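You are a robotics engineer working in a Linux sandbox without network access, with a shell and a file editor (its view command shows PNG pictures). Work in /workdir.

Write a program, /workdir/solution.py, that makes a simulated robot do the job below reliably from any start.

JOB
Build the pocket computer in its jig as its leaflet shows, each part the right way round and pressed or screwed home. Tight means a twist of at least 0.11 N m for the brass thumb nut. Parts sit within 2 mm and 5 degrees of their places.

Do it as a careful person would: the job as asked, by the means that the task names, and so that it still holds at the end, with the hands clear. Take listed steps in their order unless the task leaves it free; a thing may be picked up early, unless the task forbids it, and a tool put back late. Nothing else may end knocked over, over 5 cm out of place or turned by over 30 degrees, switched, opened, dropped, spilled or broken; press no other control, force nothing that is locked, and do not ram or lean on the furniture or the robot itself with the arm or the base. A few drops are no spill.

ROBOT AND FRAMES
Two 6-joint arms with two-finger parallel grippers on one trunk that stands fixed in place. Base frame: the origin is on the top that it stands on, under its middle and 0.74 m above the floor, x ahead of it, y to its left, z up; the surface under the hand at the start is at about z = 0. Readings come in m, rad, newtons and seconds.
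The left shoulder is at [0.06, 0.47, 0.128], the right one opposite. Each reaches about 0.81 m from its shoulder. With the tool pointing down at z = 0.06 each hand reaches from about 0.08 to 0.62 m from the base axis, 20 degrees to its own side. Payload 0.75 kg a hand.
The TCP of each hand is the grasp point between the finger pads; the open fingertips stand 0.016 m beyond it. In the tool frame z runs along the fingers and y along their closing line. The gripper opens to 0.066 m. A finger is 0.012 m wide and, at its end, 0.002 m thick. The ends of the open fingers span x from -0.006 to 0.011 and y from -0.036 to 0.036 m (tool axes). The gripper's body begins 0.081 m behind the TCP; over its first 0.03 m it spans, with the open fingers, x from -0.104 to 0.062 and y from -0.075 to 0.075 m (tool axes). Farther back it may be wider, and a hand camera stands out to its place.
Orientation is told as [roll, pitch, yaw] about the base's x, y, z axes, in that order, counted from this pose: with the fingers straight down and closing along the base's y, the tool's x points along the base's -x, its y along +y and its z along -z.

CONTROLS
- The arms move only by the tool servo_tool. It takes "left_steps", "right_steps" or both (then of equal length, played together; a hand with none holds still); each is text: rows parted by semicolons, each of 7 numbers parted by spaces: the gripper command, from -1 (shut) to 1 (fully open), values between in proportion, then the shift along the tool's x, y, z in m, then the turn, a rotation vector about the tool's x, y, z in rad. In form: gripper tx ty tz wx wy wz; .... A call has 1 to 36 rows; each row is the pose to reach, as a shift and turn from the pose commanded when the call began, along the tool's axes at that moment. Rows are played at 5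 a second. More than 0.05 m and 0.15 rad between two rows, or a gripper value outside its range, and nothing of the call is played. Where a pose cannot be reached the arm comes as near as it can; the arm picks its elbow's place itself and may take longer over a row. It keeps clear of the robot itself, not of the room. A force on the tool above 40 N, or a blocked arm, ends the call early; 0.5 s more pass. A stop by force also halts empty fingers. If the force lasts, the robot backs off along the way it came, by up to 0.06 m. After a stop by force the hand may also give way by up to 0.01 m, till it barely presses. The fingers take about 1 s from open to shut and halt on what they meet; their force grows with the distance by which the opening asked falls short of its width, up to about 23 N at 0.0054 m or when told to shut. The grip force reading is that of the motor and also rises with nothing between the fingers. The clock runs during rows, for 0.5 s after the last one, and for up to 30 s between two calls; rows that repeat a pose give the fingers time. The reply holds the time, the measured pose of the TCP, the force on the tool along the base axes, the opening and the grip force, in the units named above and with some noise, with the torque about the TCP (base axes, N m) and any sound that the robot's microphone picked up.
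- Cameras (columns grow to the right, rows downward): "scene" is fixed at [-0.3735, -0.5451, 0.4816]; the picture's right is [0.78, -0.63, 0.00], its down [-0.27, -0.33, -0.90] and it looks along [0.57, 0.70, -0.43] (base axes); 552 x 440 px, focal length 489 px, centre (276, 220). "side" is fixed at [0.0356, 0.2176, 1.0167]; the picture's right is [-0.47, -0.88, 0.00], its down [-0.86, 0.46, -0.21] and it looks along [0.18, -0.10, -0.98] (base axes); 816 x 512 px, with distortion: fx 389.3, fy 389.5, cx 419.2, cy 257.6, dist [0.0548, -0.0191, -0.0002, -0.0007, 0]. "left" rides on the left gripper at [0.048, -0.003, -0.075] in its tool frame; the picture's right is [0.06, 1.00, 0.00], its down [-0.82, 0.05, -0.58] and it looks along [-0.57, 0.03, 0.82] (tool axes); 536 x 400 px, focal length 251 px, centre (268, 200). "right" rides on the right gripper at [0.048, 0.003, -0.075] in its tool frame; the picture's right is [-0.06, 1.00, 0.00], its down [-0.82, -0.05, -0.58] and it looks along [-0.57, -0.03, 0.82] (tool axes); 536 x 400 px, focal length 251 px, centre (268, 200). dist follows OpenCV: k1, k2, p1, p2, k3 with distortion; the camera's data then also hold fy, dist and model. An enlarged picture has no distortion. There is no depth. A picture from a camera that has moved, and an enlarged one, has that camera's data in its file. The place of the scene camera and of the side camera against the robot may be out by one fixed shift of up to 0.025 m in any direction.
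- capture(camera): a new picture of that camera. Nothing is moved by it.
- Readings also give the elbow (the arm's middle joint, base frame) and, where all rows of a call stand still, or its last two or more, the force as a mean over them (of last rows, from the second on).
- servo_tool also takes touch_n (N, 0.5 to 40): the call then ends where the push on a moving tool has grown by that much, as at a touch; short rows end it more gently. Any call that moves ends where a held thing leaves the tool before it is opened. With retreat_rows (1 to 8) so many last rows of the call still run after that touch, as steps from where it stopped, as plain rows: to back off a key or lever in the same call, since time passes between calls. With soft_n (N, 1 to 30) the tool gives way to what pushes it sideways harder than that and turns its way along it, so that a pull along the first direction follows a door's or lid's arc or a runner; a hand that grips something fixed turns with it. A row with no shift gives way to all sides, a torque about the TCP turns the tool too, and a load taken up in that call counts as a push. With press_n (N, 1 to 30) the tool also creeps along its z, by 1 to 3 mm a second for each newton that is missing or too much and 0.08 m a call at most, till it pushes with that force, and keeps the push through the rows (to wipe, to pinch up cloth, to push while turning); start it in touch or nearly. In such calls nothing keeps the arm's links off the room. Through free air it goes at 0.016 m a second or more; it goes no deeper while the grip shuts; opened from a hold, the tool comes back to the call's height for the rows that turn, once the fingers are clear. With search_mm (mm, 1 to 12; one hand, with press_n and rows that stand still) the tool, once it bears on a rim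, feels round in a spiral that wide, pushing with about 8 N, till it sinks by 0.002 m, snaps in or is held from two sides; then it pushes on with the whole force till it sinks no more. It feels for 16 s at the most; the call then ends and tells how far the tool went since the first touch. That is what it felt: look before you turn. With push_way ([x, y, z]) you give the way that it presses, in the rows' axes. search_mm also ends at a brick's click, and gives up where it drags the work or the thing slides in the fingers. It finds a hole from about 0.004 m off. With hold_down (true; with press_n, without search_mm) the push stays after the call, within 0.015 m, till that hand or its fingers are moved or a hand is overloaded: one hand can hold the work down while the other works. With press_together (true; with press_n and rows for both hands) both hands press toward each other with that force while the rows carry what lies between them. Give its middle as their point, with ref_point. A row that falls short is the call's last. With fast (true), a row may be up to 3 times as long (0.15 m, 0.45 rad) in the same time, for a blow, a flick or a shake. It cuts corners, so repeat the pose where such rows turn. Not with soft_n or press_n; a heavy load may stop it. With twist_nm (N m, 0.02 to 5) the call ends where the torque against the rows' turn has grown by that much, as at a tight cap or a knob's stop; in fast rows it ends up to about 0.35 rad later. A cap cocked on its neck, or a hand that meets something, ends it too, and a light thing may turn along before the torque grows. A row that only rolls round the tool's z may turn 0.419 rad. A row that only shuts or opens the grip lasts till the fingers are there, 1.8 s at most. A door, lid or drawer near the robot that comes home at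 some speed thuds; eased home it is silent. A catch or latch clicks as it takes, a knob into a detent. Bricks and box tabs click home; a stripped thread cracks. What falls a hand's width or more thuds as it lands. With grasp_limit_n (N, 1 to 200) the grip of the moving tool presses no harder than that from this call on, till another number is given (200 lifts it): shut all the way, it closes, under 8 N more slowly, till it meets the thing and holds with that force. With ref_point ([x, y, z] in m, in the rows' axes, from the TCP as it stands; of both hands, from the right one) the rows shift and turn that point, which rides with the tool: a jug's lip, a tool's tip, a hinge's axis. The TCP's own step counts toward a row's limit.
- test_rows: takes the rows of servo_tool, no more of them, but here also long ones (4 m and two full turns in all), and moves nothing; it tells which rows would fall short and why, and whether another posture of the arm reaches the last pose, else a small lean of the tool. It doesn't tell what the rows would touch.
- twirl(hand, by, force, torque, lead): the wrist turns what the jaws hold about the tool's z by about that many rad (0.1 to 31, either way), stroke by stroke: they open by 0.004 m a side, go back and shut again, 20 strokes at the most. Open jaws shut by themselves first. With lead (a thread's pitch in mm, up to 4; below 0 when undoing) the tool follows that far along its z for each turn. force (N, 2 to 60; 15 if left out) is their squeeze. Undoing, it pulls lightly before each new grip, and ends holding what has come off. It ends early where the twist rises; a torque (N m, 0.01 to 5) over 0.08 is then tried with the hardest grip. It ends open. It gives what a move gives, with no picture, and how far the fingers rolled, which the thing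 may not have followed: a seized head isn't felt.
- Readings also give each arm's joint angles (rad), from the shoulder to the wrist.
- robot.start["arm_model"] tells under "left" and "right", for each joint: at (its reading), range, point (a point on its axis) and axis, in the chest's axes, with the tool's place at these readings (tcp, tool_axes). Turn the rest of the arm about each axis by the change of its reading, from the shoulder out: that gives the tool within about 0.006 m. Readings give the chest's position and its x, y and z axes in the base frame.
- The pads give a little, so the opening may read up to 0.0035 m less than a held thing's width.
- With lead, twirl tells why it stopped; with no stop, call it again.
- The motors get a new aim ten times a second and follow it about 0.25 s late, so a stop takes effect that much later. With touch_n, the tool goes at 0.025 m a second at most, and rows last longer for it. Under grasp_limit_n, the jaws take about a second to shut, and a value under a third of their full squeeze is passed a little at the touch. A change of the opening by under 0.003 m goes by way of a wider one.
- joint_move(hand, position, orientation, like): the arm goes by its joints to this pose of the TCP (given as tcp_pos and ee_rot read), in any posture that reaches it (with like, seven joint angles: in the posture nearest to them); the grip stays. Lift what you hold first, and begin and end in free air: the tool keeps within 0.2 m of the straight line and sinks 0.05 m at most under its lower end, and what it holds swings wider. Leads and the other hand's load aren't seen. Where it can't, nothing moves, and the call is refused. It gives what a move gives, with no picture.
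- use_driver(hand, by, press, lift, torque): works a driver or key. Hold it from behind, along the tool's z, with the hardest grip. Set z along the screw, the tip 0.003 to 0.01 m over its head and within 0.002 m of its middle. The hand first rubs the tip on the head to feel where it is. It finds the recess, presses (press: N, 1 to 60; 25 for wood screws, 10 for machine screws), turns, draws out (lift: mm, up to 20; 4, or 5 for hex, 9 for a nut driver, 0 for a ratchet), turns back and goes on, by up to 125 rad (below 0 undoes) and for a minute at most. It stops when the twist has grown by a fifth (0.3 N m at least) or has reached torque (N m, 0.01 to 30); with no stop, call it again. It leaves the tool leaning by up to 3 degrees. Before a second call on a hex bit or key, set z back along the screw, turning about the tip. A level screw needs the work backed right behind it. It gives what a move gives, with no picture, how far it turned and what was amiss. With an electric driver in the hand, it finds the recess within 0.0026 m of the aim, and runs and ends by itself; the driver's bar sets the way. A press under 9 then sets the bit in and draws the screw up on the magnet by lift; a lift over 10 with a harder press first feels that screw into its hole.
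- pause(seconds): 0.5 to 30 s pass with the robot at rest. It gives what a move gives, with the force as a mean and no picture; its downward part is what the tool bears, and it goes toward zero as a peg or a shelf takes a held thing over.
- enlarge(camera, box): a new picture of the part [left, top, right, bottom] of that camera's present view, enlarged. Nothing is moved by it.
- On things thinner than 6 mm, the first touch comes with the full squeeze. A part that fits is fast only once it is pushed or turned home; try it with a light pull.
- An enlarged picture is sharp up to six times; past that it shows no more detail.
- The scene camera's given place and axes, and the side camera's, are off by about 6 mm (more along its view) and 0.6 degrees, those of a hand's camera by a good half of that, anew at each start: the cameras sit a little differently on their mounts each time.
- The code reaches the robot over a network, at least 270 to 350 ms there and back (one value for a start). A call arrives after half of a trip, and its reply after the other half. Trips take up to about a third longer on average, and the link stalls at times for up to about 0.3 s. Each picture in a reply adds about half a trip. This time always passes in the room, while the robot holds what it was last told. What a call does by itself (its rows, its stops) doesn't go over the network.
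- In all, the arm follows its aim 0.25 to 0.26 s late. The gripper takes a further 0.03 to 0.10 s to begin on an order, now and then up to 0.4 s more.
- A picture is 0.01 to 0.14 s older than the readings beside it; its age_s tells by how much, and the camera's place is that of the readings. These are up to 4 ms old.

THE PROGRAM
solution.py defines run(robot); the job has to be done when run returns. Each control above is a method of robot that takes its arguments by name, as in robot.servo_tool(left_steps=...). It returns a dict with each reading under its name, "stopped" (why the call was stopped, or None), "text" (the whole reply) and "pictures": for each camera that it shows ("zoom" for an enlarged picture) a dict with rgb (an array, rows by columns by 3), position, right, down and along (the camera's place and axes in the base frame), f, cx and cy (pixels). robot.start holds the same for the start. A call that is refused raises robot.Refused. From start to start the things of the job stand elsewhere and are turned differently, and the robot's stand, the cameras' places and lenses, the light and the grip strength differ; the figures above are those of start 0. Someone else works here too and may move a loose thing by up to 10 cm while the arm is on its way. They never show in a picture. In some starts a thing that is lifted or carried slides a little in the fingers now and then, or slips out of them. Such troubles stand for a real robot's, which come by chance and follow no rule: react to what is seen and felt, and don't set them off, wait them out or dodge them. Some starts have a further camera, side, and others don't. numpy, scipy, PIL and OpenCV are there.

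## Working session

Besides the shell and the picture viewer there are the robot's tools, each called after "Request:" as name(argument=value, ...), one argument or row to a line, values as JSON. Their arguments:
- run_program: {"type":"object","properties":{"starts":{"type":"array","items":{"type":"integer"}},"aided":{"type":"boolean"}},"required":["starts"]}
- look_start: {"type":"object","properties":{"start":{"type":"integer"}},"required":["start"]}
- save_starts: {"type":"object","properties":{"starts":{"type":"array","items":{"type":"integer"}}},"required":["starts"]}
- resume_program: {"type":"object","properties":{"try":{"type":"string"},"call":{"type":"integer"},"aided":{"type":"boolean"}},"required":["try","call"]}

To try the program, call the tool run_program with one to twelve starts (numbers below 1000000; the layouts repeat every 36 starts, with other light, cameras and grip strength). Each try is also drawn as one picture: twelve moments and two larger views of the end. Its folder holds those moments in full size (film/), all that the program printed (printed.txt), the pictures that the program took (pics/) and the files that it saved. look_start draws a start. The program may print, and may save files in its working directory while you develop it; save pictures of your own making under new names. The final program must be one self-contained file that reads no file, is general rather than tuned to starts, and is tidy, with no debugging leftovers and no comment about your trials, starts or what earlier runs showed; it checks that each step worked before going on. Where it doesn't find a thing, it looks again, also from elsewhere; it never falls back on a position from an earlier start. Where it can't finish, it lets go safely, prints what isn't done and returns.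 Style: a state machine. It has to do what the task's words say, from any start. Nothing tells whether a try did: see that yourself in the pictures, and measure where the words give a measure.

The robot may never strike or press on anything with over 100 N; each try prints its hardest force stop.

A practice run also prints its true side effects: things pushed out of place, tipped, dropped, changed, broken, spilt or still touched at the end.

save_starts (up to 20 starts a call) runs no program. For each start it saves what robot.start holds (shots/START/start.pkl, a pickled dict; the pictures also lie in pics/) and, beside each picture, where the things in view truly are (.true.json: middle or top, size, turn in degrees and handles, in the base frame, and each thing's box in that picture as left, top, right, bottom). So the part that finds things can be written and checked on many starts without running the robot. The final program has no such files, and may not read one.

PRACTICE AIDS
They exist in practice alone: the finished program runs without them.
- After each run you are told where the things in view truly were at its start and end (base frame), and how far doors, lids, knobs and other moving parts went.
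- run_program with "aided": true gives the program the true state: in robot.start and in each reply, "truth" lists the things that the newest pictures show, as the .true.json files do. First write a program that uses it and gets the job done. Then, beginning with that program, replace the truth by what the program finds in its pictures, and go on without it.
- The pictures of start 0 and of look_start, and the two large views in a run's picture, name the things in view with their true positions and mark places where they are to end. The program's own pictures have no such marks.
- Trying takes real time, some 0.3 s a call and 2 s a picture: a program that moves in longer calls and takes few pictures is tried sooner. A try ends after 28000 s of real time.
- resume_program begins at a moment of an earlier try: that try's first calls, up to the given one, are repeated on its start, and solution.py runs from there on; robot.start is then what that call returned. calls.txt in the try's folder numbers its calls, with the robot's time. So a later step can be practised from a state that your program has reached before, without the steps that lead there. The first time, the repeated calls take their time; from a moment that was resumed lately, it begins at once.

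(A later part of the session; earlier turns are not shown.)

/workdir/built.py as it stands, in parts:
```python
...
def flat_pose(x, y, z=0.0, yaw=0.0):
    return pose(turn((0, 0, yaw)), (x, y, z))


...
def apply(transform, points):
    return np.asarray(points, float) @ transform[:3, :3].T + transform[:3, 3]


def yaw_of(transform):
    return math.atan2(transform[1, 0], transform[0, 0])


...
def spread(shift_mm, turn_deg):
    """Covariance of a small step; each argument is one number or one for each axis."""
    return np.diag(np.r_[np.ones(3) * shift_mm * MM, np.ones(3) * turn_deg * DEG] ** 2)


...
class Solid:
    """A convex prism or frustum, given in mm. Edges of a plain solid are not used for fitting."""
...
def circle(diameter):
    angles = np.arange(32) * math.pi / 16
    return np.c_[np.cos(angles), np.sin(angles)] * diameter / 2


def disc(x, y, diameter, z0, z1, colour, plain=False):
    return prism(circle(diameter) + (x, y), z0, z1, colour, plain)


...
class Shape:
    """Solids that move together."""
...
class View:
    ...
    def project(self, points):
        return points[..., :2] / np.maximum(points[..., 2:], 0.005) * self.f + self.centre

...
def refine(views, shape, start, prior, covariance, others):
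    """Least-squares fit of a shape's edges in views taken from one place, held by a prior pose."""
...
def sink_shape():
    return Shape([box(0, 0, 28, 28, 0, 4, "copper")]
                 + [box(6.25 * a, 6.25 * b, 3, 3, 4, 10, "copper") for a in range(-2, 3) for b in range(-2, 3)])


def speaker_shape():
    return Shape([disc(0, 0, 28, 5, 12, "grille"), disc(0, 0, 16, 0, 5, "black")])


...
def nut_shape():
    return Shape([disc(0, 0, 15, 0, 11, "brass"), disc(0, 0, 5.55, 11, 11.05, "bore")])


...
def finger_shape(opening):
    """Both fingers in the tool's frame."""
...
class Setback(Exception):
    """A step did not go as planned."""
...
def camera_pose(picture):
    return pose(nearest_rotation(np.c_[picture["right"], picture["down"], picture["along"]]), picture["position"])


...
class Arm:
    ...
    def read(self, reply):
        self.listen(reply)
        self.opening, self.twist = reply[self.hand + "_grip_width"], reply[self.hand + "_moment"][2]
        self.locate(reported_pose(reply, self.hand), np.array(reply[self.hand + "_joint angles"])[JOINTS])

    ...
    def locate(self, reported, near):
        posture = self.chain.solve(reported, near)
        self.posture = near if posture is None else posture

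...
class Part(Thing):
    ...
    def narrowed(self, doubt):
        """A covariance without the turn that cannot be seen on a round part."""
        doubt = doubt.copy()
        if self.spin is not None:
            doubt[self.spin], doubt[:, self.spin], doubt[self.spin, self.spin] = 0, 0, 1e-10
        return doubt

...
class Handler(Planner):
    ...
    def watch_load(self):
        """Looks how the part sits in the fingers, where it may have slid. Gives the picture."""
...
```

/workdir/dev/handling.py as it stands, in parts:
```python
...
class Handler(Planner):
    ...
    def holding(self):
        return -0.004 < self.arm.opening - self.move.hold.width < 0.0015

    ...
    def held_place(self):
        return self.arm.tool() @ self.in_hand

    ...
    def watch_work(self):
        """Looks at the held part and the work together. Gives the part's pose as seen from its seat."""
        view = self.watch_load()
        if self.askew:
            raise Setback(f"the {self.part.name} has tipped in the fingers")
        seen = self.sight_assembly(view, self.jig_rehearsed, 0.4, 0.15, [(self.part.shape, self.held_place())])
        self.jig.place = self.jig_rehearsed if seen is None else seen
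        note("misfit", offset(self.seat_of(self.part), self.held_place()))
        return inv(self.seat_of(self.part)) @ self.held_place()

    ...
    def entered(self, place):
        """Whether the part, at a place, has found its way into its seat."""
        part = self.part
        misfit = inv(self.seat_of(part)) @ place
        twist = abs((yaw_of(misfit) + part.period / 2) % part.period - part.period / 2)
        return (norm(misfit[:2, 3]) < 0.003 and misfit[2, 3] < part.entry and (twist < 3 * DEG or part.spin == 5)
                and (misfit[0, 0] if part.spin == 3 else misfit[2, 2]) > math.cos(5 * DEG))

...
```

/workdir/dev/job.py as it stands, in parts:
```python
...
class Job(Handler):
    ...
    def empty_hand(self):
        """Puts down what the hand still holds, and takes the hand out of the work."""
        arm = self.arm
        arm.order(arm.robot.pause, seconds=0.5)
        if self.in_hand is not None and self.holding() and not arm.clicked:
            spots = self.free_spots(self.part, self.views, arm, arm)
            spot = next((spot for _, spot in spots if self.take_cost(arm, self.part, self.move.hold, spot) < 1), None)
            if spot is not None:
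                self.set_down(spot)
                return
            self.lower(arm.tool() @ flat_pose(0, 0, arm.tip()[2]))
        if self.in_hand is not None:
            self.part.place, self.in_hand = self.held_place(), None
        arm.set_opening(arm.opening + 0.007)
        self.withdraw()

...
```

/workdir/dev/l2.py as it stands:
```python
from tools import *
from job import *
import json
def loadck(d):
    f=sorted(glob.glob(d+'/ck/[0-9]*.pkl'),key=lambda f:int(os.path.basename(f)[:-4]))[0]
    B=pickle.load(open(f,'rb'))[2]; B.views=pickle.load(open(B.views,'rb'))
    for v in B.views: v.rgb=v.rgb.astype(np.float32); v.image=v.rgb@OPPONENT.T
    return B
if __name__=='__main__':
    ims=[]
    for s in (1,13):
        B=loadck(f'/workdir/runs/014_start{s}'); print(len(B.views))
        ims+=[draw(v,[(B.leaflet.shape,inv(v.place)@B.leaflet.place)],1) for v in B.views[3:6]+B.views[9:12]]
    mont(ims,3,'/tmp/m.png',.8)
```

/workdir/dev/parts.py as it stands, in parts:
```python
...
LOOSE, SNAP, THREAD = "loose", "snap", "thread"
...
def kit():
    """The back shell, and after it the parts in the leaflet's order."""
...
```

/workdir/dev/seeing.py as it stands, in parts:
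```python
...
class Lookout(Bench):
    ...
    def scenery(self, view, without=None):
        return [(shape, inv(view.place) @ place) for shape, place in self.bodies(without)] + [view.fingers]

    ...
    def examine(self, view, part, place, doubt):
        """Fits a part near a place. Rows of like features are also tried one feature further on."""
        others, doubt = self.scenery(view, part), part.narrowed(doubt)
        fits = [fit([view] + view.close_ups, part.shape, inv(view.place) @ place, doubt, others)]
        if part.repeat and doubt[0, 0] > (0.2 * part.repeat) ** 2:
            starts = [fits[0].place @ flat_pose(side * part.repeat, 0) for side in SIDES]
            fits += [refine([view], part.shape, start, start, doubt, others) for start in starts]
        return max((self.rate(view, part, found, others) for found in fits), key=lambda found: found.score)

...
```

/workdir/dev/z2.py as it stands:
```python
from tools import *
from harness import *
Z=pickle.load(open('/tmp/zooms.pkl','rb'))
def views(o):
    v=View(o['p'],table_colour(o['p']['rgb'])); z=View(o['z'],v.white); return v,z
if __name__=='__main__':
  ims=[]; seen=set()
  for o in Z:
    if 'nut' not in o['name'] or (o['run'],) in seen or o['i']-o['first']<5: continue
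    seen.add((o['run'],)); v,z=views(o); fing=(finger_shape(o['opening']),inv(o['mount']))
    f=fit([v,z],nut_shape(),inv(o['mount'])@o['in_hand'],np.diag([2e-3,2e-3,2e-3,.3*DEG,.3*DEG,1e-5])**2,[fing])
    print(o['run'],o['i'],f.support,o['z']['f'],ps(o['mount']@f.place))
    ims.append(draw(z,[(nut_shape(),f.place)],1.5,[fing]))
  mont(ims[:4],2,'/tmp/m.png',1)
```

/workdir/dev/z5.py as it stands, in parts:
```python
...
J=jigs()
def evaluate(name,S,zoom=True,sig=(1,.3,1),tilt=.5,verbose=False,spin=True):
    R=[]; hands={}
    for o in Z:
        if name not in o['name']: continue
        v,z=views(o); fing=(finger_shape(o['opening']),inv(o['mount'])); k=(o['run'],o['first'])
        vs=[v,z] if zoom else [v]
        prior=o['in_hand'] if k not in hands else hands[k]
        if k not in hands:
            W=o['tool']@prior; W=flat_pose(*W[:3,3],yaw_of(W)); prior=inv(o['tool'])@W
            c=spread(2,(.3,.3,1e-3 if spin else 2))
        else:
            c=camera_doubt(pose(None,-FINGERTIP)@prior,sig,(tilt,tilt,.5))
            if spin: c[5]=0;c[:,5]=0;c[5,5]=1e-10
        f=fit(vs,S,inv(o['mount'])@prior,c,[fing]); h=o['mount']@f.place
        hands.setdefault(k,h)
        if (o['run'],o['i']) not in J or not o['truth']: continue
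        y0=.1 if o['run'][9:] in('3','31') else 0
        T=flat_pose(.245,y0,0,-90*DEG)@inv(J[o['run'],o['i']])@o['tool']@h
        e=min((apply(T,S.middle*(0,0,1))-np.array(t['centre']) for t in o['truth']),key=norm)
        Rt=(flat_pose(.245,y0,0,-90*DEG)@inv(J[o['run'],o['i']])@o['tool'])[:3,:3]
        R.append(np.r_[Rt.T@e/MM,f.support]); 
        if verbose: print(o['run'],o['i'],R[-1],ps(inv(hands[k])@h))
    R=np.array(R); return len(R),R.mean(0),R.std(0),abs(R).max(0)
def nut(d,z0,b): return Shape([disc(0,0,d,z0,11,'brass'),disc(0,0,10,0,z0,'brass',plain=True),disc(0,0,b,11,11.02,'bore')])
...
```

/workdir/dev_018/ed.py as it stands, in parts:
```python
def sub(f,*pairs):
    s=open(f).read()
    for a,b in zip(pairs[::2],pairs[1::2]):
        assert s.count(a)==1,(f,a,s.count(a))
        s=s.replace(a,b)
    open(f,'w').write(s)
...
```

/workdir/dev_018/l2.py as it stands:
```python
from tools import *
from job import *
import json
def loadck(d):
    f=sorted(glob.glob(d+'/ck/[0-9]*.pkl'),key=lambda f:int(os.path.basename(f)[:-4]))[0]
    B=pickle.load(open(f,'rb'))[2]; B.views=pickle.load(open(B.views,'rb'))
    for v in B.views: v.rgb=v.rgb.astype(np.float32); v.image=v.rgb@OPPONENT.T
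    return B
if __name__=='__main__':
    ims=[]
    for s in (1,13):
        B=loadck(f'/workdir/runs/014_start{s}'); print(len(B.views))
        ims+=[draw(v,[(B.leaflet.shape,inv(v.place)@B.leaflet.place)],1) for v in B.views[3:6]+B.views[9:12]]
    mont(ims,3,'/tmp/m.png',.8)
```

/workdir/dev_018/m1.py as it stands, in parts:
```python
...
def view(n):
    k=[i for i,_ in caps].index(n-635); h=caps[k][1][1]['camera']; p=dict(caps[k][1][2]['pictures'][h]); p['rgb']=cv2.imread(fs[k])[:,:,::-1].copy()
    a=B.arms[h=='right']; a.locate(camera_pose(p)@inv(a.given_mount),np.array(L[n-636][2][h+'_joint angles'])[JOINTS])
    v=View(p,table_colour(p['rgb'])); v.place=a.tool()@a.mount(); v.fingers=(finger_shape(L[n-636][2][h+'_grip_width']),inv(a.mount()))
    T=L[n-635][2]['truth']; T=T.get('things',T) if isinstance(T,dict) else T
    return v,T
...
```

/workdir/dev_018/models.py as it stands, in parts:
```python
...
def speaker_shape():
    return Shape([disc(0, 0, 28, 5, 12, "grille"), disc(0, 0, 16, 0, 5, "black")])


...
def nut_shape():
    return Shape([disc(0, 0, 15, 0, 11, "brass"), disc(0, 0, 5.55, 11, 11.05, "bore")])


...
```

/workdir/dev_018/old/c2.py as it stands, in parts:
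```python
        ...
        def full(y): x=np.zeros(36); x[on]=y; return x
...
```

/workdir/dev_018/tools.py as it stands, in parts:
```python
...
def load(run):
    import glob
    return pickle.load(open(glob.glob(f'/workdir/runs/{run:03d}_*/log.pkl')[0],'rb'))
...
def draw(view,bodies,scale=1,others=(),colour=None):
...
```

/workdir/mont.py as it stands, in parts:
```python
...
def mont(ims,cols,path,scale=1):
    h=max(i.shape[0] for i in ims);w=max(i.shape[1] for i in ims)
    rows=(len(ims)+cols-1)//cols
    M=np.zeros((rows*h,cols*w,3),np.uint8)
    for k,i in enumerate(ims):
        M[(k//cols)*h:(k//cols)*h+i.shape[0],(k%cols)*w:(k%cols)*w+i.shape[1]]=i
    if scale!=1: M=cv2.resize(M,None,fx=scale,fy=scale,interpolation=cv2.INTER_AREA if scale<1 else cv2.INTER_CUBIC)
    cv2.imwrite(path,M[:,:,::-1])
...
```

View /tmp/m.png

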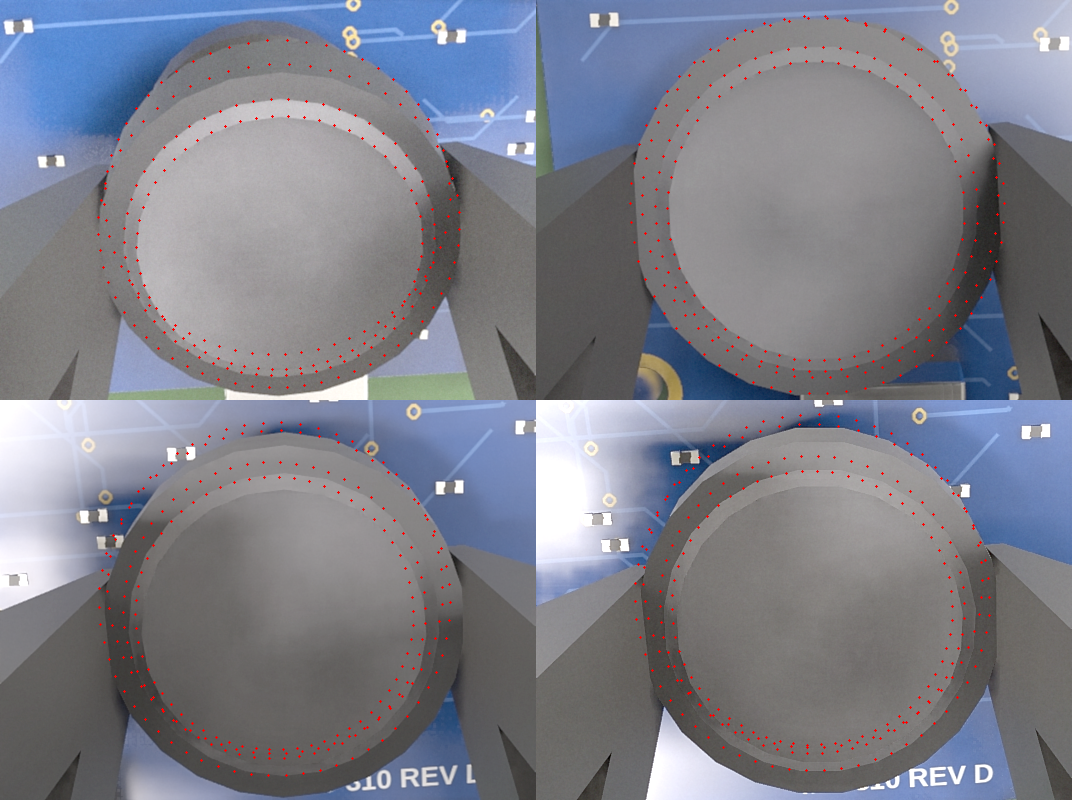

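```bash
cd /workdir/dev; python - <<'EOF'
import re
s=open('z5.py').read()
s=s.replace("        e=min(","        if (o['run'][9:],name)==('3','nut') and o['i']>550 or (o['run'][9:],name)==('31','nut') and o['i']>430 or (o['run'][9:],name)==('10','nut') and o['i']>430: continue\n        e=min(")
s=s.replace("R.append(np.r_[Rt.T@e/MM,f.support]);","R.append(np.r_[e/MM*(0,0,1)+np.r_[(Rt.T@(e*(1,1,0)))[:2]/MM,0],f.support]);")
open('z5.py','w').write(s)
EOF
cat > z8.py <<'EOF'
from z5 import *
def cone(d0,d1,z0,z1,c,plain=False): return Solid([(x,y,z0) for x,y in circle(d0)],[(x,y,z1) for x,y in circle(d1)],c,plain)
def sp(d,zb,zt): return Shape([disc(0,0,d,zb,zt,'grille'),cone(d,22,zt,12,'grille',True),disc(0,0,16,0,zb,'black')])
for a in [(28,5,10),(28,5,9.5),(28,4.5,10),(27.8,5,10),(28,5,9),(28,4,10),(28,5.5,9.5)]:
    print(a,*evaluate('speaker',sp(*a)))
print('no zoom',*evaluate('speaker',sp(28,5,10),False))
for a in [(14.7,2,5.6),(14.8,2,5.6),(14.6,2,5.6),(14.7,1.5,5.6)]: print(a,*evaluate('nut',nut(*a)))
print('no zoom',*evaluate('nut',nut(14.7,2,5.6),False))
print('no zoom old',*evaluate('nut',nut_shape(),False))
print(' sink',*evaluate('sink',sink_shape(),True,spin=False))
EOF
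python z8.py
```

```text
(28, 5, 10) 38 [0.17 0.23 2.08 0.16] [1.32 0.47 2.98 0.14] [3.02 1.31 8.86 0.46]
(28, 5, 9.5) 38 [0.43 0.23 2.32 0.13] [1.45 0.54 3.36 0.11] [3.06 1.4  9.91 0.49]
(28, 4.5, 10) 38 [-0.04  0.23  2.3   0.21] [1.08 0.47 2.85 0.15] [2.89 1.23 8.97 0.46]
(27.8, 5, 10) 38 [0.35 0.24 2.4  0.16] [1.32 0.51 2.85 0.14] [3.16 1.36 9.08 0.47]
(28, 5, 9) 38 [0.37 0.11 2.03 0.12] [1.66 0.53 2.86 0.1 ] [3.25 1.38 8.43 0.31]
(28, 4, 10) 38 [-0.18  0.19  2.4   0.22] [1.07 0.47 2.66 0.15] [2.77 1.17 8.74 0.45]
(28, 5.5, 9.5) 38 [0.48 0.17 2.09 0.13] [1.48 0.53 3.13 0.1 ] [3.05 1.39 8.8  0.41]
no zoom 38 [-0.83 -0.03  0.7   0.17] [1.12 0.62 0.71 0.15] [3.07 1.45 2.13 0.39]
(14.7, 2, 5.6) 59 [0.59 0.13 1.05 0.73] [0.36 0.42 0.44 0.06] [1.23 1.06 2.15 0.84]
(14.8, 2, 5.6) 59 [0.32 0.12 0.54 0.74] [0.36 0.42 0.44 0.06] [0.99 1.04 1.63 0.84]
(14.6, 2, 5.6) 59 [0.85 0.14 1.55 0.73] [0.36 0.42 0.45 0.06] [1.48 1.08 2.67 0.83]
(14.7, 1.5, 5.6) 59 [0.53 0.13 0.98 0.72] [0.36 0.42 0.45 0.06] [1.2  1.06 2.16 0.82]
no zoom 59 [0.03 0.07 0.02 0.51] [0.43 0.43 0.48 0.07] [0.88 1.02 1.04 0.65]
no zoom old 59 [-0.17  0.08 -0.35  0.56] [0.44 0.43 0.49 0.05] [1.03 1.02 1.47 0.65]
 sink 28 [0.26 0.33 0.1  0.68] [0.62 0.47 0.42 0.09] [1.22 1.21 0.96 0.85]
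```

```bash
cd /workdir/dev; cat > z9.py <<'EOF'
from z5 import *
G=[o for o in Z if 'speaker' in o['name'] and (o['run'],o['i']) in J]
ang=np.linspace(0,2*np.pi,90,endpoint=False); ims=[]
by={}
for o in G: by.setdefault(o['run'],[]).append(o)
for run,os_ in by.items():
    Ps=[]
    for o in os_[:3]:
        y0=.1 if o['run'][9:] in('3','31') else 0
        A=flat_pose(.245,y0,0,-90*DEG)@inv(J[o['run'],o['i']])@o['tool']@o['mount']
        P=inv(o['mount'])@o['in_hand']; c=apply(inv(A),np.array(o['truth'][0]['centre'])); P[:3,3]=c-P[:3,2]*.006; Ps.append(P)
    P=Ps[0].copy(); P[:3,3]=np.mean([p[:3,3] for p in Ps],0); o=os_[0]; v,z=views(o)
    print(run,o['truth'],(o['mount']@P)[:3,3]/MM,o['in_hand'][:3,3]/MM,np.arccos(abs(P[:3,2]@P[:3,3])/norm(P[:3,3]))/DEG)
    g=z.rgb; im=np.clip((g/150)**.8*255,0,255).astype(np.uint8); im=cv2.resize(im,None,fx=1.5,fy=1.5,interpolation=cv2.INTER_CUBIC)
    for r,h,c in((14,5,(255,0,0)),(14,10,(0,255,0)),(11,12,(255,255,0))):
        for x,y in (z.project(apply(P,np.c_[r*np.cos(ang),r*np.sin(ang),np.full(90,h)]*MM))+.5)*1.5: cv2.circle(im,(int(x),int(y)),1,c,-1)
    ims.append(im)
mont(ims[:4],2,'/tmp/m.png',.9)
EOF
python z9.py
```

```text
020_start10 [{'name': 'round speaker', 'centre': [0.272, -0.028, 0.03], 'size': [0.028, 0.028, 0.012], 'yaw': -78.0, 'tilt': 0, 'foot_top_z': [0.024, 0.036]}] [ 4.43  0.9  21.  ] [ 4.13 -0.01 20.75] 24.988255214704512
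020_start11 [{'name': 'round speaker', 'centre': [0.273, -0.03, 0.029], 'size': [0.028, 0.028, 0.012], 'yaw': -148.0, 'tilt': 0, 'foot_top_z': [0.023, 0.036]}] [ 3.36 -0.9  21.6 ] [ 3.81 -0.08 20.75] 24.520561733169814
020_start18 [{'name': 'round speaker', 'centre': [0.274, -0.029, 0.03], 'size': [0.028, 0.028, 0.012], 'yaw': 80.0, 'tilt': 1, 'foot_top_z': [0.023, 0.036]}] [-0.37  0.18 23.4 ] [ 0.24 -0.11 23.05] 6.490687978103203
020_start3 [{'name': 'round speaker', 'centre': [0.271, 0.071, 0.031], 'size': [0.028, 0.028, 0.012], 'yaw': -19.0, 'tilt': 1, 'foot_top_z': [0.025, 0.038]}] [ 2.88 -0.56 21.91] [ 3.08 -0.02 21.46] 14.035771478756198
020_start31 [{'name': 'round speaker', 'centre': [0.27, 0.071, 0.029], 'size': [0.028, 0.028, 0.012], 'yaw': -146.0, 'tilt': 0, 'foot_top_z': [0.023, 0.035]}] [ 3.08 -0.22 23.42] [ 2.96 -0.03 22.92] 14.681632823244245
020_start5 [{'name': 'round speaker', 'centre': [0.272, -0.03, 0.03], 'size': [0.028, 0.028, 0.012], 'yaw': -81.0, 'tilt': 0, 'foot_top_z': [0.023, 0.036]}] [ 3.73 -0.27 23.11] [ 3.49 -0.   22.7 ] 23.97305728955269
020_start6 [{'name': 'round speaker', 'centre': [0.274, -0.031, 0.031], 'size': [0.028, 0.028, 0.012], 'yaw': 19.0, 'tilt': 0, 'foot_top_z': [0.025, 0.037]}] [ 3.46 -0.17 22.79] [ 3.92  0.12 22.23] 23.530750343145087
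```

View /tmp/m.png

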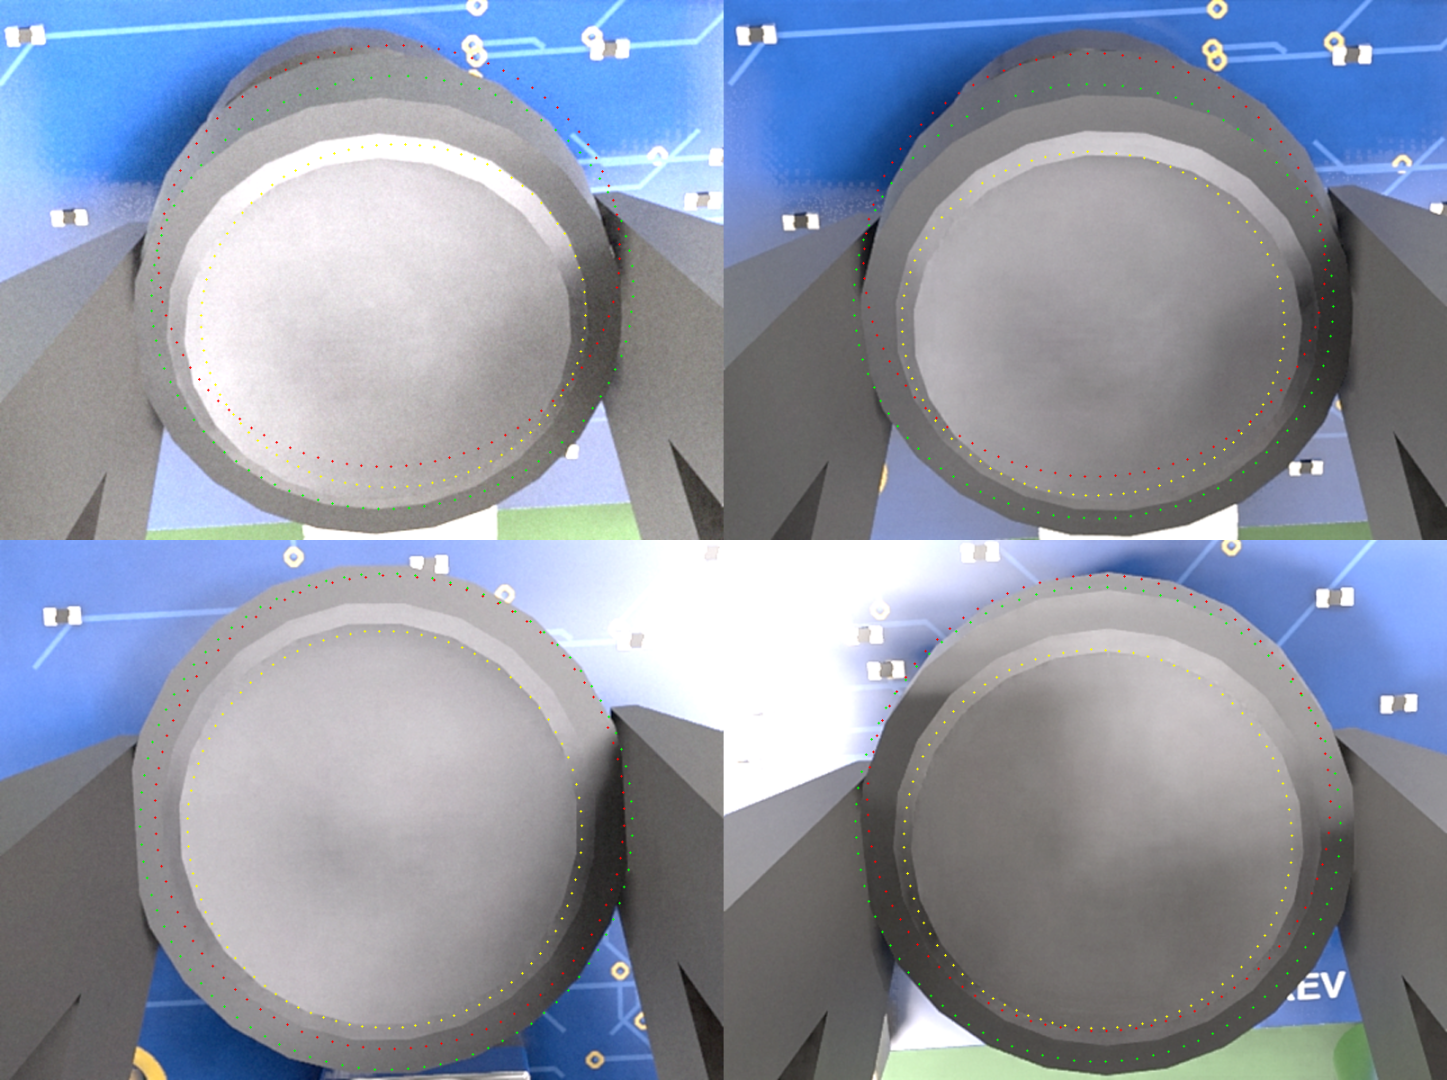

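```bash
cd /workdir/dev; cat > z8.py <<'EOF'
from z5 import *
COLOURS['g2']=(88,85,87); COLOURS['b2']=(64,62,63)
def sp(d,g,c0='black',c1='grille',zb=5): return Shape([disc(0,0,d,zb,12,c0),disc(0,0,g,12,12.02,c1),disc(0,0,16,0,zb,'black')])
print('old',*evaluate('speaker',speaker_shape()))
for a in [(28,24),(27.85,23.85),(27.85,23.85,'black','g2'),(27.85,23.85,'b2','g2'),(27.85,23.85,'black','g2',5.5),(27.85,23.85,'black','g2',6)]:
    print(a,*evaluate('speaker',sp(*a)))
    print('   no zoom',*evaluate('speaker',sp(*a),False))
for a in [(14.9,2,5.6),(14.9,2,5.7),(14.9,1.7,5.6)]: print(a,*evaluate('nut',nut(*a)))
print('no zoom',*evaluate('nut',nut(14.9,2,5.6),False))
EOF
python z8.py
```

```text
old 38 [-0.07  0.08  0.76  0.41] [0.88 0.52 0.81 0.15] [2.96 1.29 3.04 0.59]
(28, 24) 38 [0.16 0.18 0.05 0.67] [0.41 0.51 1.37 0.14] [1.08 1.23 3.19 0.78]
   no zoom 38 [0.17 0.14 0.49 0.6 ] [0.43 0.52 0.39 0.15] [1.09 1.24 1.37 0.78]
(27.85, 23.85) 38 [0.34 0.18 0.6  0.67] [0.43 0.51 1.29 0.14] [1.31 1.23 2.54 0.77]
   no zoom 38 [0.33 0.16 1.02 0.6 ] [0.43 0.52 0.38 0.13] [1.31 1.24 1.87 0.76]
(27.85, 23.85, 'black', 'g2') 38 [0.33 0.2  0.5  0.66] [0.42 0.5  1.36 0.15] [1.31 1.23 2.38 0.77]
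   no zoom 38 [0.33 0.16 0.97 0.6 ] [0.44 0.52 0.38 0.14] [1.31 1.24 1.87 0.76]
(27.85, 23.85, 'b2', 'g2') 38 [0.33 0.19 0.67 0.67] [0.42 0.52 1.27 0.14] [1.31 1.23 2.45 0.77]
   no zoom 38 [0.33 0.16 0.98 0.6 ] [0.43 0.52 0.38 0.13] [1.31 1.24 1.87 0.76]
(27.85, 23.85, 'black', 'g2', 5.5) 38 [0.35 0.2  0.53 0.65] [0.43 0.5  1.37 0.15] [1.34 1.23 2.38 0.77]
   no zoom 38 [0.34 0.16 0.99 0.6 ] [0.44 0.52 0.39 0.14] [1.33 1.24 1.85 0.77]
(27.85, 23.85, 'black', 'g2', 6) 38 [0.36 0.2  0.55 0.65] [0.43 0.5  1.38 0.15] [1.35 1.23 2.38 0.76]
   no zoom 38 [0.36 0.16 1.02 0.6 ] [0.44 0.52 0.39 0.14] [1.35 1.24 1.85 0.76]
(14.9, 2, 5.6) 59 [0.06 0.11 0.02 0.74] [0.36 0.43 0.44 0.06] [0.74 1.03 1.12 0.84]
(14.9, 2, 5.7) 59 [ 0.03  0.1  -0.02  0.74] [0.36 0.42 0.43 0.06] [0.75 1.03 1.05 0.84]
(14.9, 1.7, 5.6) 59 [0.04 0.11 0.   0.73] [0.37 0.43 0.45 0.05] [0.75 1.05 1.14 0.81]
no zoom 59 [-0.11  0.08 -0.24  0.53] [0.44 0.42 0.48 0.06] [1.02 1.02 1.24 0.64]
```

```bash
cd /workdir/dev; cat > z8.py <<'EOF'
from z5 import *
def sp(d,g,c0='black',c1='grille',zb=5): return Shape([disc(0,0,d,zb,12,c0),disc(0,0,g,12,12.02,c1),disc(0,0,16,0,zb,'black')])
evaluate('speaker',sp(28,24),verbose=True)
S=sp(28,24); ims=[]
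for o in Z:
    if 'speaker' in o['name'] and o['i']<=o['first']:
        v,z=views(o); fing=(finger_shape(o['opening']),inv(o['mount'])); W=o['tool']@o['in_hand']; W=flat_pose(*W[:3,3],yaw_of(W)); prior=inv(o['tool'])@W
        f=fit([v,z],S,inv(o['mount'])@prior,spread(2,(.3,.3,1e-3)),[fing]); print(o['run'],f.support,ps(inv(prior)@o['mount']@f.place))
        z.rgb=(z.rgb/200)**.7*255; ims.append(draw(z,[(S,f.place)],1.5,[fing]))
mont(ims[:6],3,'/tmp/m.png',.6)
EOF
python z8.py | tr -s ' '
```

```text
020_start10 221 [-0.24 -0.61 0.42 0.77] [ 0.01 -0.15 0.2 -0.22 -0.09 -0. ]
020_start10 224 [-0. -1.23 0.48 0.78] [ 0.01 -0.15 0.2 -0.23 -0.09 0. ]
020_start10 227 [-0.15 -0.91 0.74 0.76] [ 0.01 -0.16 0.21 -0.23 -0.1 0. ]
020_start10 233 [ 0.42 -0.84 0.63 0.71] [ 0.01 -0.11 0.2 -0.08 -0.06 0. ]
020_start11 190 [0.83 0.99 1.37 0.77] [ 0.02 -0.12 0.19 -0.09 -0.31 0. ]
020_start11 193 [0.74 0.5 1.39 0.77] [ 0.02 -0.12 0.19 -0.08 -0.3 0. ]
020_start11 200 [0.4 1.08 0.92 0.72] [ 0.01 -0.1 0.2 0.03 -0.23 0. ]
020_start18 182 [ 0.45 0.1 -2.76 0.41] [-0.33 0.05 -3.28 -0.07 0.13 0. ]
020_start18 185 [ 0.31 -0.16 -3.19 0.39] [-0.19 -0.07 -3.47 -0.1 0.12 0. ]
020_start18 190 [ 0.22 -0.33 1.14 0.53] [-0.02 0. 0.24 0.05 0.02 0. ]
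020_start18 194 [ 0.39 0.71 -2.96 0.39] [-0.28 0.01 -3.38 -0.08 0.11 0. ]
020_start18 199 [ 0.17 -0.22 -2.38 0.39] [-0.01 -0.21 -3.23 -0.17 0.09 0. ]
020_start18 203 [0.12 0.16 0.47 0.57] [-0.01 0.02 0.22 0.07 0. 0. ]
020_start18 208 [ 0.69 0.29 -2.51 0.39] [ 0.03 -0.23 -3.19 -0.17 0.08 0. ]
020_start18 212 [ 0.24 0.1 -2.41 0.37] [-0.37 0.07 -3.12 -0.04 0.1 0. ]
020_start18 218 [ 0.12 0.51 -3. 0.42] [-0.02 -0.14 -3.26 -0.16 0.08 0. ]
020_start3 239 [0.12 0.26 0.61 0.73] [ 0.02 0.03 -0. 0.11 -0.13 0. ]
020_start3 242 [0.05 0.64 0.76 0.74] [ 0.01 0.04 0.01 0.14 -0.09 0. ]
020_start3 245 [0.45 0.74 0.76 0.74] [ 0.03 0.07 0.06 0.23 -0.17 0. ]
020_start3 248 [-0.25 0.18 0.05 0.74] [ 0.02 0.03 0.01 0.11 -0.14 0. ]
020_start3 253 [-0.34 0.75 0.88 0.76] [ 0.01 0.06 0.05 0.17 -0.11 0. ]
020_start3 257 [-0.14 0.12 0.88 0.76] [ 0.02 0.05 0.05 0.15 -0.13 0. ]
020_start3 260 [-0.36 0.44 -0.18 0.75] [ 0.02 0.05 0.04 0.13 -0.13 0. ]
020_start3 265 [-0.11 0.81 0.12 0.77] [ 0.03 0.06 0.05 0.23 -0.17 0. ]
020_start31 210 [0.1 0.26 0.93 0.77] [-0. -0.08 0.17 0.1 0.09 -0. ]
020_start31 213 [-0.44 -0.26 0.21 0.77] [-0.01 -0.09 0.16 0.07 0.11 -0. ]
020_start31 218 [-0.42 0.61 1.07 0.76] [ 0.01 -0.07 0.2 0.15 0.13 0. ]
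020_start31 222 [-0.53 0.12 0.96 0.76] [ 0. -0.09 0.18 0.1 0.1 -0. ]
020_start31 225 [-0.42 0.12 0.19 0.76] [-0.01 -0.08 0.18 0.09 0.11 -0. ]
020_start31 232 [ 0.24 -0.14 0.38 0.76] [-0. -0.07 0.14 0.38 0.12 -0. ]
020_start5 171 [0.01 0.19 0.41 0.78] [ 0.02 -0.11 0.13 -0.14 -0.08 0. ]
020_start5 174 [0.31 0.31 0.98 0.78] [ 0.01 -0.12 0.14 -0.18 -0.03 -0. ]
020_start5 180 [-0.53 0.27 0.73 0.72] [-0. -0.1 0.17 -0.06 0.04 -0. ]
020_start6 174 [0.75 0.27 0.82 0.76] [-0.01 -0.15 0.2 -0.27 -0.01 0. ]
020_start6 177 [0.7 0.6 1.08 0.73] [-0.05 -0.18 0.27 -0.3 0.1 0. ]
020_start6 180 [0.39 0.1 0.62 0.75] [-0.04 -0.21 0.29 -0.35 0.07 0. ]
020_start6 183 [ 1.08 -0.31 0.66 0.73] [-0.03 -0.18 0.25 -0.31 0.04 0. ]
020_start6 189 [0.58 0.48 0.7 0.7 ] [-0.05 -0.16 0.29 -0.14 0.09 -0. ]
020_start10 0.697841726618705 [-0. -0.04 0.08 0.19 0.15 -0. ]
020_start11 0.6714456391875747 [-0.04 -0.12 0.18 0.2 -0.09 0. ]
020_start18 0.8457538994800693 [ 0.04 0.18 0.02 0.02 -0.03 0. ]
020_start3 0.8469135802469135 [-0.01 0.09 0.19 -0.35 0.03 -0. ]
020_start31 0.6996197718631179 [ 0.07 0.04 0.08 -0.11 0.08 0. ]
020_start5 0.752983293556086 [ 0.01 -0.08 0.14 0.05 0.14 -0. ]
020_start6 0.75 [0.05 0.1 0.02 0.35 0.09 0. ]
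```

View /tmp/m.png

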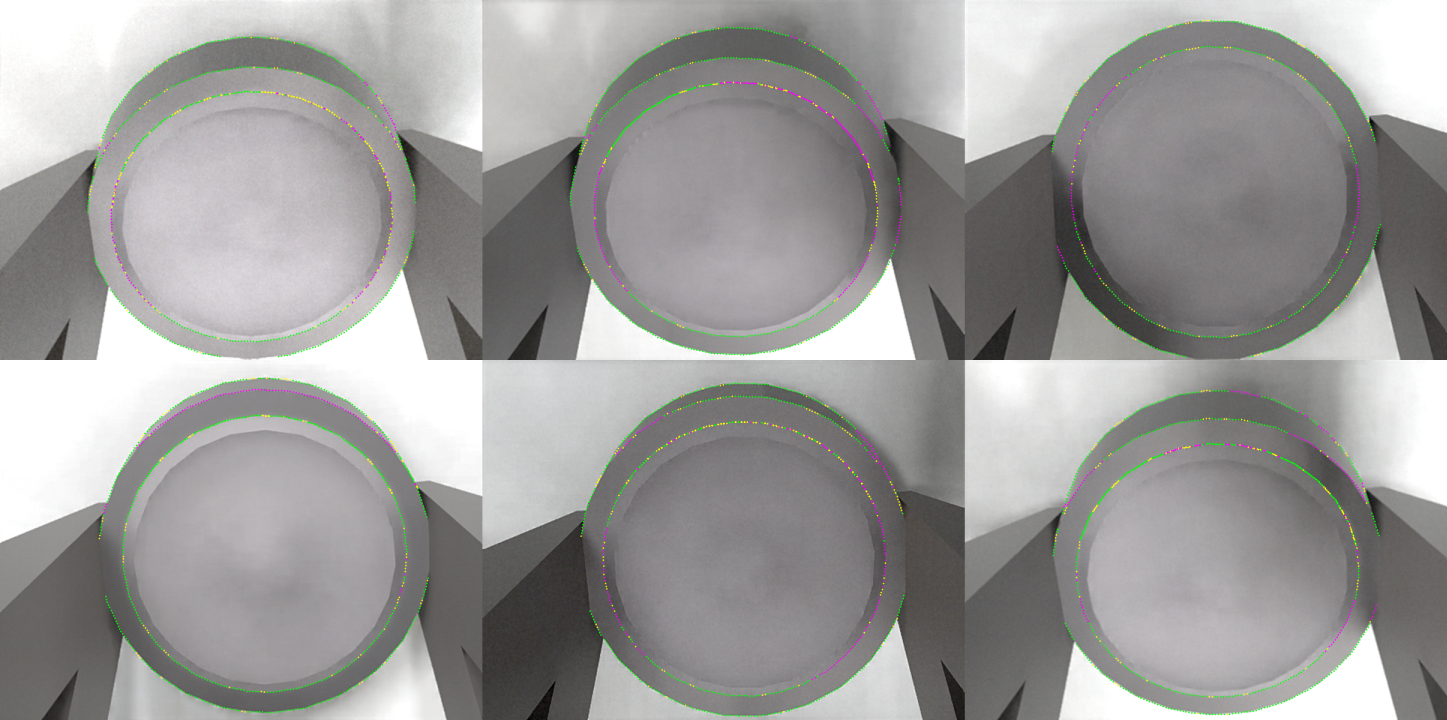

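```bash
cd /workdir/dev; cat ed.py; python - <<'EOF'
from ed import sub
sub('models.py','''Shape([disc(0, 0, 28, 5, 12, "grille"), disc(0, 0, 16, 0, 5, "black")])''','''Shape([disc(0, 0, 28, 5, 12, "black"), disc(0, 0, 24, 12, 12.02, "grille"), disc(0, 0, 16, 0, 5, "black")])''')
sub('models.py','''Shape([disc(0, 0, 15, 0, 11, "brass"), disc(0, 0, 5.55, 11, 11.05, "bore")])''','''Shape([disc(0, 0, 14.9, 2, 11, "brass"), disc(0, 0, 10, 0, 2, "brass", plain=True),
                  disc(0, 0, 5.65, 11, 11.02, "bore")])''')
sub('seeing.py','''        others, doubt = self.scenery(view, part), part.narrowed(doubt)
        fits = [fit([view] + view.close_ups, part.shape, inv(view.place) @ place, doubt, others)]
''','''        others, doubt = self.scenery(view, part), part.narrowed(doubt)
        views, prior = [view] + view.close_ups, inv(view.place) @ place
        fits = [fit(views, part.shape, prior, doubt, others)]
        if view.close_ups:
            fits.append(refine(views, part.shape, prior, prior, doubt, others))
''')
sub('handling.py','''        if self.askew:
            raise Setback(f"the {self.part.name} has tipped''','''        if self.askew and not (self.part.fastening == THREAD and self.entered(self.held_place())):
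            raise Setback(f"the {self.part.name} has tipped''')
sub('handling.py','''        return (norm(misfit[:2, 3]) < 0.003 and misfit[2, 3] < part.entry and (twist < 3 * DEG or part.spin == 5)
                and (misfit[0, 0] if part.spin == 3 else misfit[2, 2]) > math.cos(5 * DEG))''','''        level = part.fastening == THREAD or (misfit[0, 0] if part.spin == 3 else misfit[2, 2]) > math.cos(5 * DEG)
        return norm(misfit[:2, 3]) < 0.003 and misfit[2, 3] < part.entry and (twist < 3 * DEG or part.spin == 5) and level''')
sub('job.py','''        if self.in_hand is not None and self.holding() and not arm.clicked:''','''        if self.in_hand is not None and self.holding() and not arm.clicked and not self.entered(self.held_place()):''')
EOF
ls d*.py; head -40 d8.py; head -30 d0.py
```

```text
def sub(f,*pairs):
    s=open(f).read()
    for a,b in zip(pairs[::2],pairs[1::2]):
        assert s.count(a)==1,(f,a,s.count(a))
        s=s.replace(a,b)
    open(f,'w').write(s)
def between(f,a,b,new):
    s=open(f).read(); i=s.index(a); j=s.index(b,i) if b else len(s); open(f,'w').write(s[:i]+new+s[j:])
d0.py
d1.py
d2.py
d3.py
d4.py
d5.py
d6.py
d7.py
d8.py
ds.py
from l3 import *
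for s,B,T in cases():
    t0=time.time(); B.shell,*B.parts=kit(); B.rebuild(); B.find_leaflet(B.views); t1=time.time(); o=[]
    for p in sorted(B.parts,key=lambda p:-p.pattern.radius):
        ok=B.discover(p,B.views); tr=[t for t in T if t['name']==p.name]
        if not ok: o.append(p.name+' MISSING'); continue
        t=min(tr,key=lambda t:norm(t['centre'][:2]-p.place[:2,3]),default=None)
        if t is None: o.append('?'); continue
        e=norm(p.place[:2,3]-t['centre'][:2])/MM; a=wrap((yaw_of(p.place)-t['yaw']*DEG)*2*math.pi/p.period)/DEG*p.period/2/math.pi
        o.append(f'{e:.0f}/{a:.0f}')
    print(s,o,round(t1-t0),round(time.time()-t1))
from tools import *
from bench import *
def load8(s):
    d,L=loadrun(f'008_start{s}'); B=Bench(Fake(L[0][2])); c=pickle.load(open(d+'/cal.pkl','rb'))
    for a,e in zip(B.arms,c['errors']): a.errors=e
    B.jig.place=c['jig']; V=[]; truth={}
    for i,(n,k,r) in enumerate(L):
        for t in r.get('truth',[]): truth[(t['name'],tuple(np.round(t['centre'],2)))]=t
        if n in('servo_tool','joint_move'):
            for a in B.arms: a.read(r)
        if n=='capture':
            a=B.arms[k['camera']=='right']
            class R: 
                def capture(s,camera): pix(r['pictures'][camera]); return r
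            a.robot=R(); v=a.look(); v.arm=a; V.append(v)
    return B,V,list(truth.values())
if __name__=='__main__':
    B,V,T=load8(int(sys.argv[1]))
    mont([np.clip(v.rgb,0,255).astype(np.uint8) for v in V[6:12]+V[18:24]],3,'/tmp/m.png',.9)
```

```bash
cd /workdir/dev; cat l3.py | head -20; timeout 500 python d8.py 2>&1 | tail -12
```

```text
import d0
from l2 import *
d0.Bench=Lookout
def truthleaf(s,T=()):
    T=list(T)+[t for f in glob.glob(f'/workdir/shots/{s}/pics/*.true.json') for t in json.load(open(f))['things']]
    lf=[t for t in T if 'pocket computer leaflet'==t['name']]
    return flat_pose(*lf[0]['centre'][:2],0,lf[0]['yaw']*DEG)@flat_pose(0,-.0995) if lf else None
def cases():
    for s in (0,1,4,14,21,30):
        B,V,T=d0.load8(s); B.views=V[6:12]+V[18:24]; B.leaflet.place=None; yield s,B,T
    for s in (1,2,7,13):
        B=loadck(f'/workdir/runs/014_start{s}'); B.leaflet.place=None; B.shell,*B.parts=kit(); B.rebuild()
        L=pickle.load(open(f'/workdir/runs/014_start{s}/log.pkl','rb')); T={}
        for c in L[:70]:
            for t in c[2].get('truth',[]): T[(t['name'],tuple(np.round(t['centre'],2)))]=t
        yield s,B,list(T.values())
if __name__=='__main__':
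  for s,B,T in cases():
    t0=time.time(); B.find_leaflet(B.views); P=truthleaf(s,T); pl=B.leaflet.place
    print(s,round(B.leaflet.score),offset(P,pl) if P is not None else offset(B.jig.place,pl),ruling(B.views,np.array([pl@flat_pose(x*.1005,0) for x in(-1,0,1)])),round(time.time()-t0,1))
  File "/workdir/dev/d8.py", line 5, in <module>
    ok=B.discover(p,B.views); tr=[t for t in T if t['name']==p.name]
  File "/workdir/dev/seeing.py", line 132, in discover
    return self.adopt_best(part, [c[1:] for c in sorted(candidates, key=lambda c: -c[0])[:5]], part.play)
           ~~~~~~~~~~~~~~~^^^^^^^^^^^^^^^^^^^^^^^^^^^^^^^^^^^^^^^^^^^^^^^^^^^^^^^^^^^^^^^^^^^^^^^^^^^^^^^
  File "/workdir/dev/seeing.py", line 111, in adopt_best
    results = [(self.examine(view, part, place @ flat_pose(0, 0, 0, flip), doubt), view)
                ~~~~~~~~~~~~^^^^^^^^^^^^^^^^^^^^^^^^^^^^^^^^^^^^^^^^^^^^^^^^^^^^^
  File "/workdir/dev/seeing.py", line 88, in examine
    views, prior = [view] + view.close_ups, inv(view.place) @ place
                            ^^^^^^^^^^^^^^
AttributeError: 'View' object has no attribute 'close_ups'
```

```bash
cd /workdir/dev; cat > z10.py <<'EOF'
"""replays the held logic on the zoom set"""
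from z5 import *
import seeing,handling
cache={}; K={p.name:p for p in kit()}; rows={}
log=[]
handling.note=lambda *a: log.append(a); seeing.note=lambda *a:None
for o in Z:
    k=(o['run'],o['first'])
    if k not in cache:
        cache={k:pickle.load(open(f"/workdir/runs/{o['run']}/ck/{o['first']}.pkl",'rb'))[2]}
        B=cache[k]; B.part.shape=K[B.part.name].shape
    B=cache[k]; v,z=views(o); v.close_ups=[z]; v.place=o['tool']@o['mount']; v.fingers=(finger_shape(o['opening']),inv(o['mount']))
    B.arm.locate(camera_pose(o['p'])@inv(B.arm.given_mount),B.arm.posture); B.look_at_load=lambda h:v; B.holding=lambda:True
    log.clear(); B.watch_load(); h=log[0]
    rows.setdefault(B.part.name,[]).append([h[2].support,h[3].support,h[3].score])
    if len(log)>1 or B.askew: print(o['run'],o['i'],B.part.name,log[-1][:2],B.askew,h[2].support,h[3].support)
for n,r in rows.items(): print(n,np.mean(r,0),np.min(r,0))
EOF
timeout 550 python z10.py
```

```text
020_start11 557 brass thumb nut ('MOVED', array([ 0.71,  0.02, -0.58,  0.16, -3.28,  0.  ])) False 0.9550898203592815 0.8029850746268656
copper heat sink [0.74 0.74 0.78] [0.63 0.63 0.69]
round speaker [0.82 0.82 0.89] [0.6  0.6  0.77]
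brass thumb nut [0.84 0.84 0.9 ] [0.56 0.55 0.72]
```

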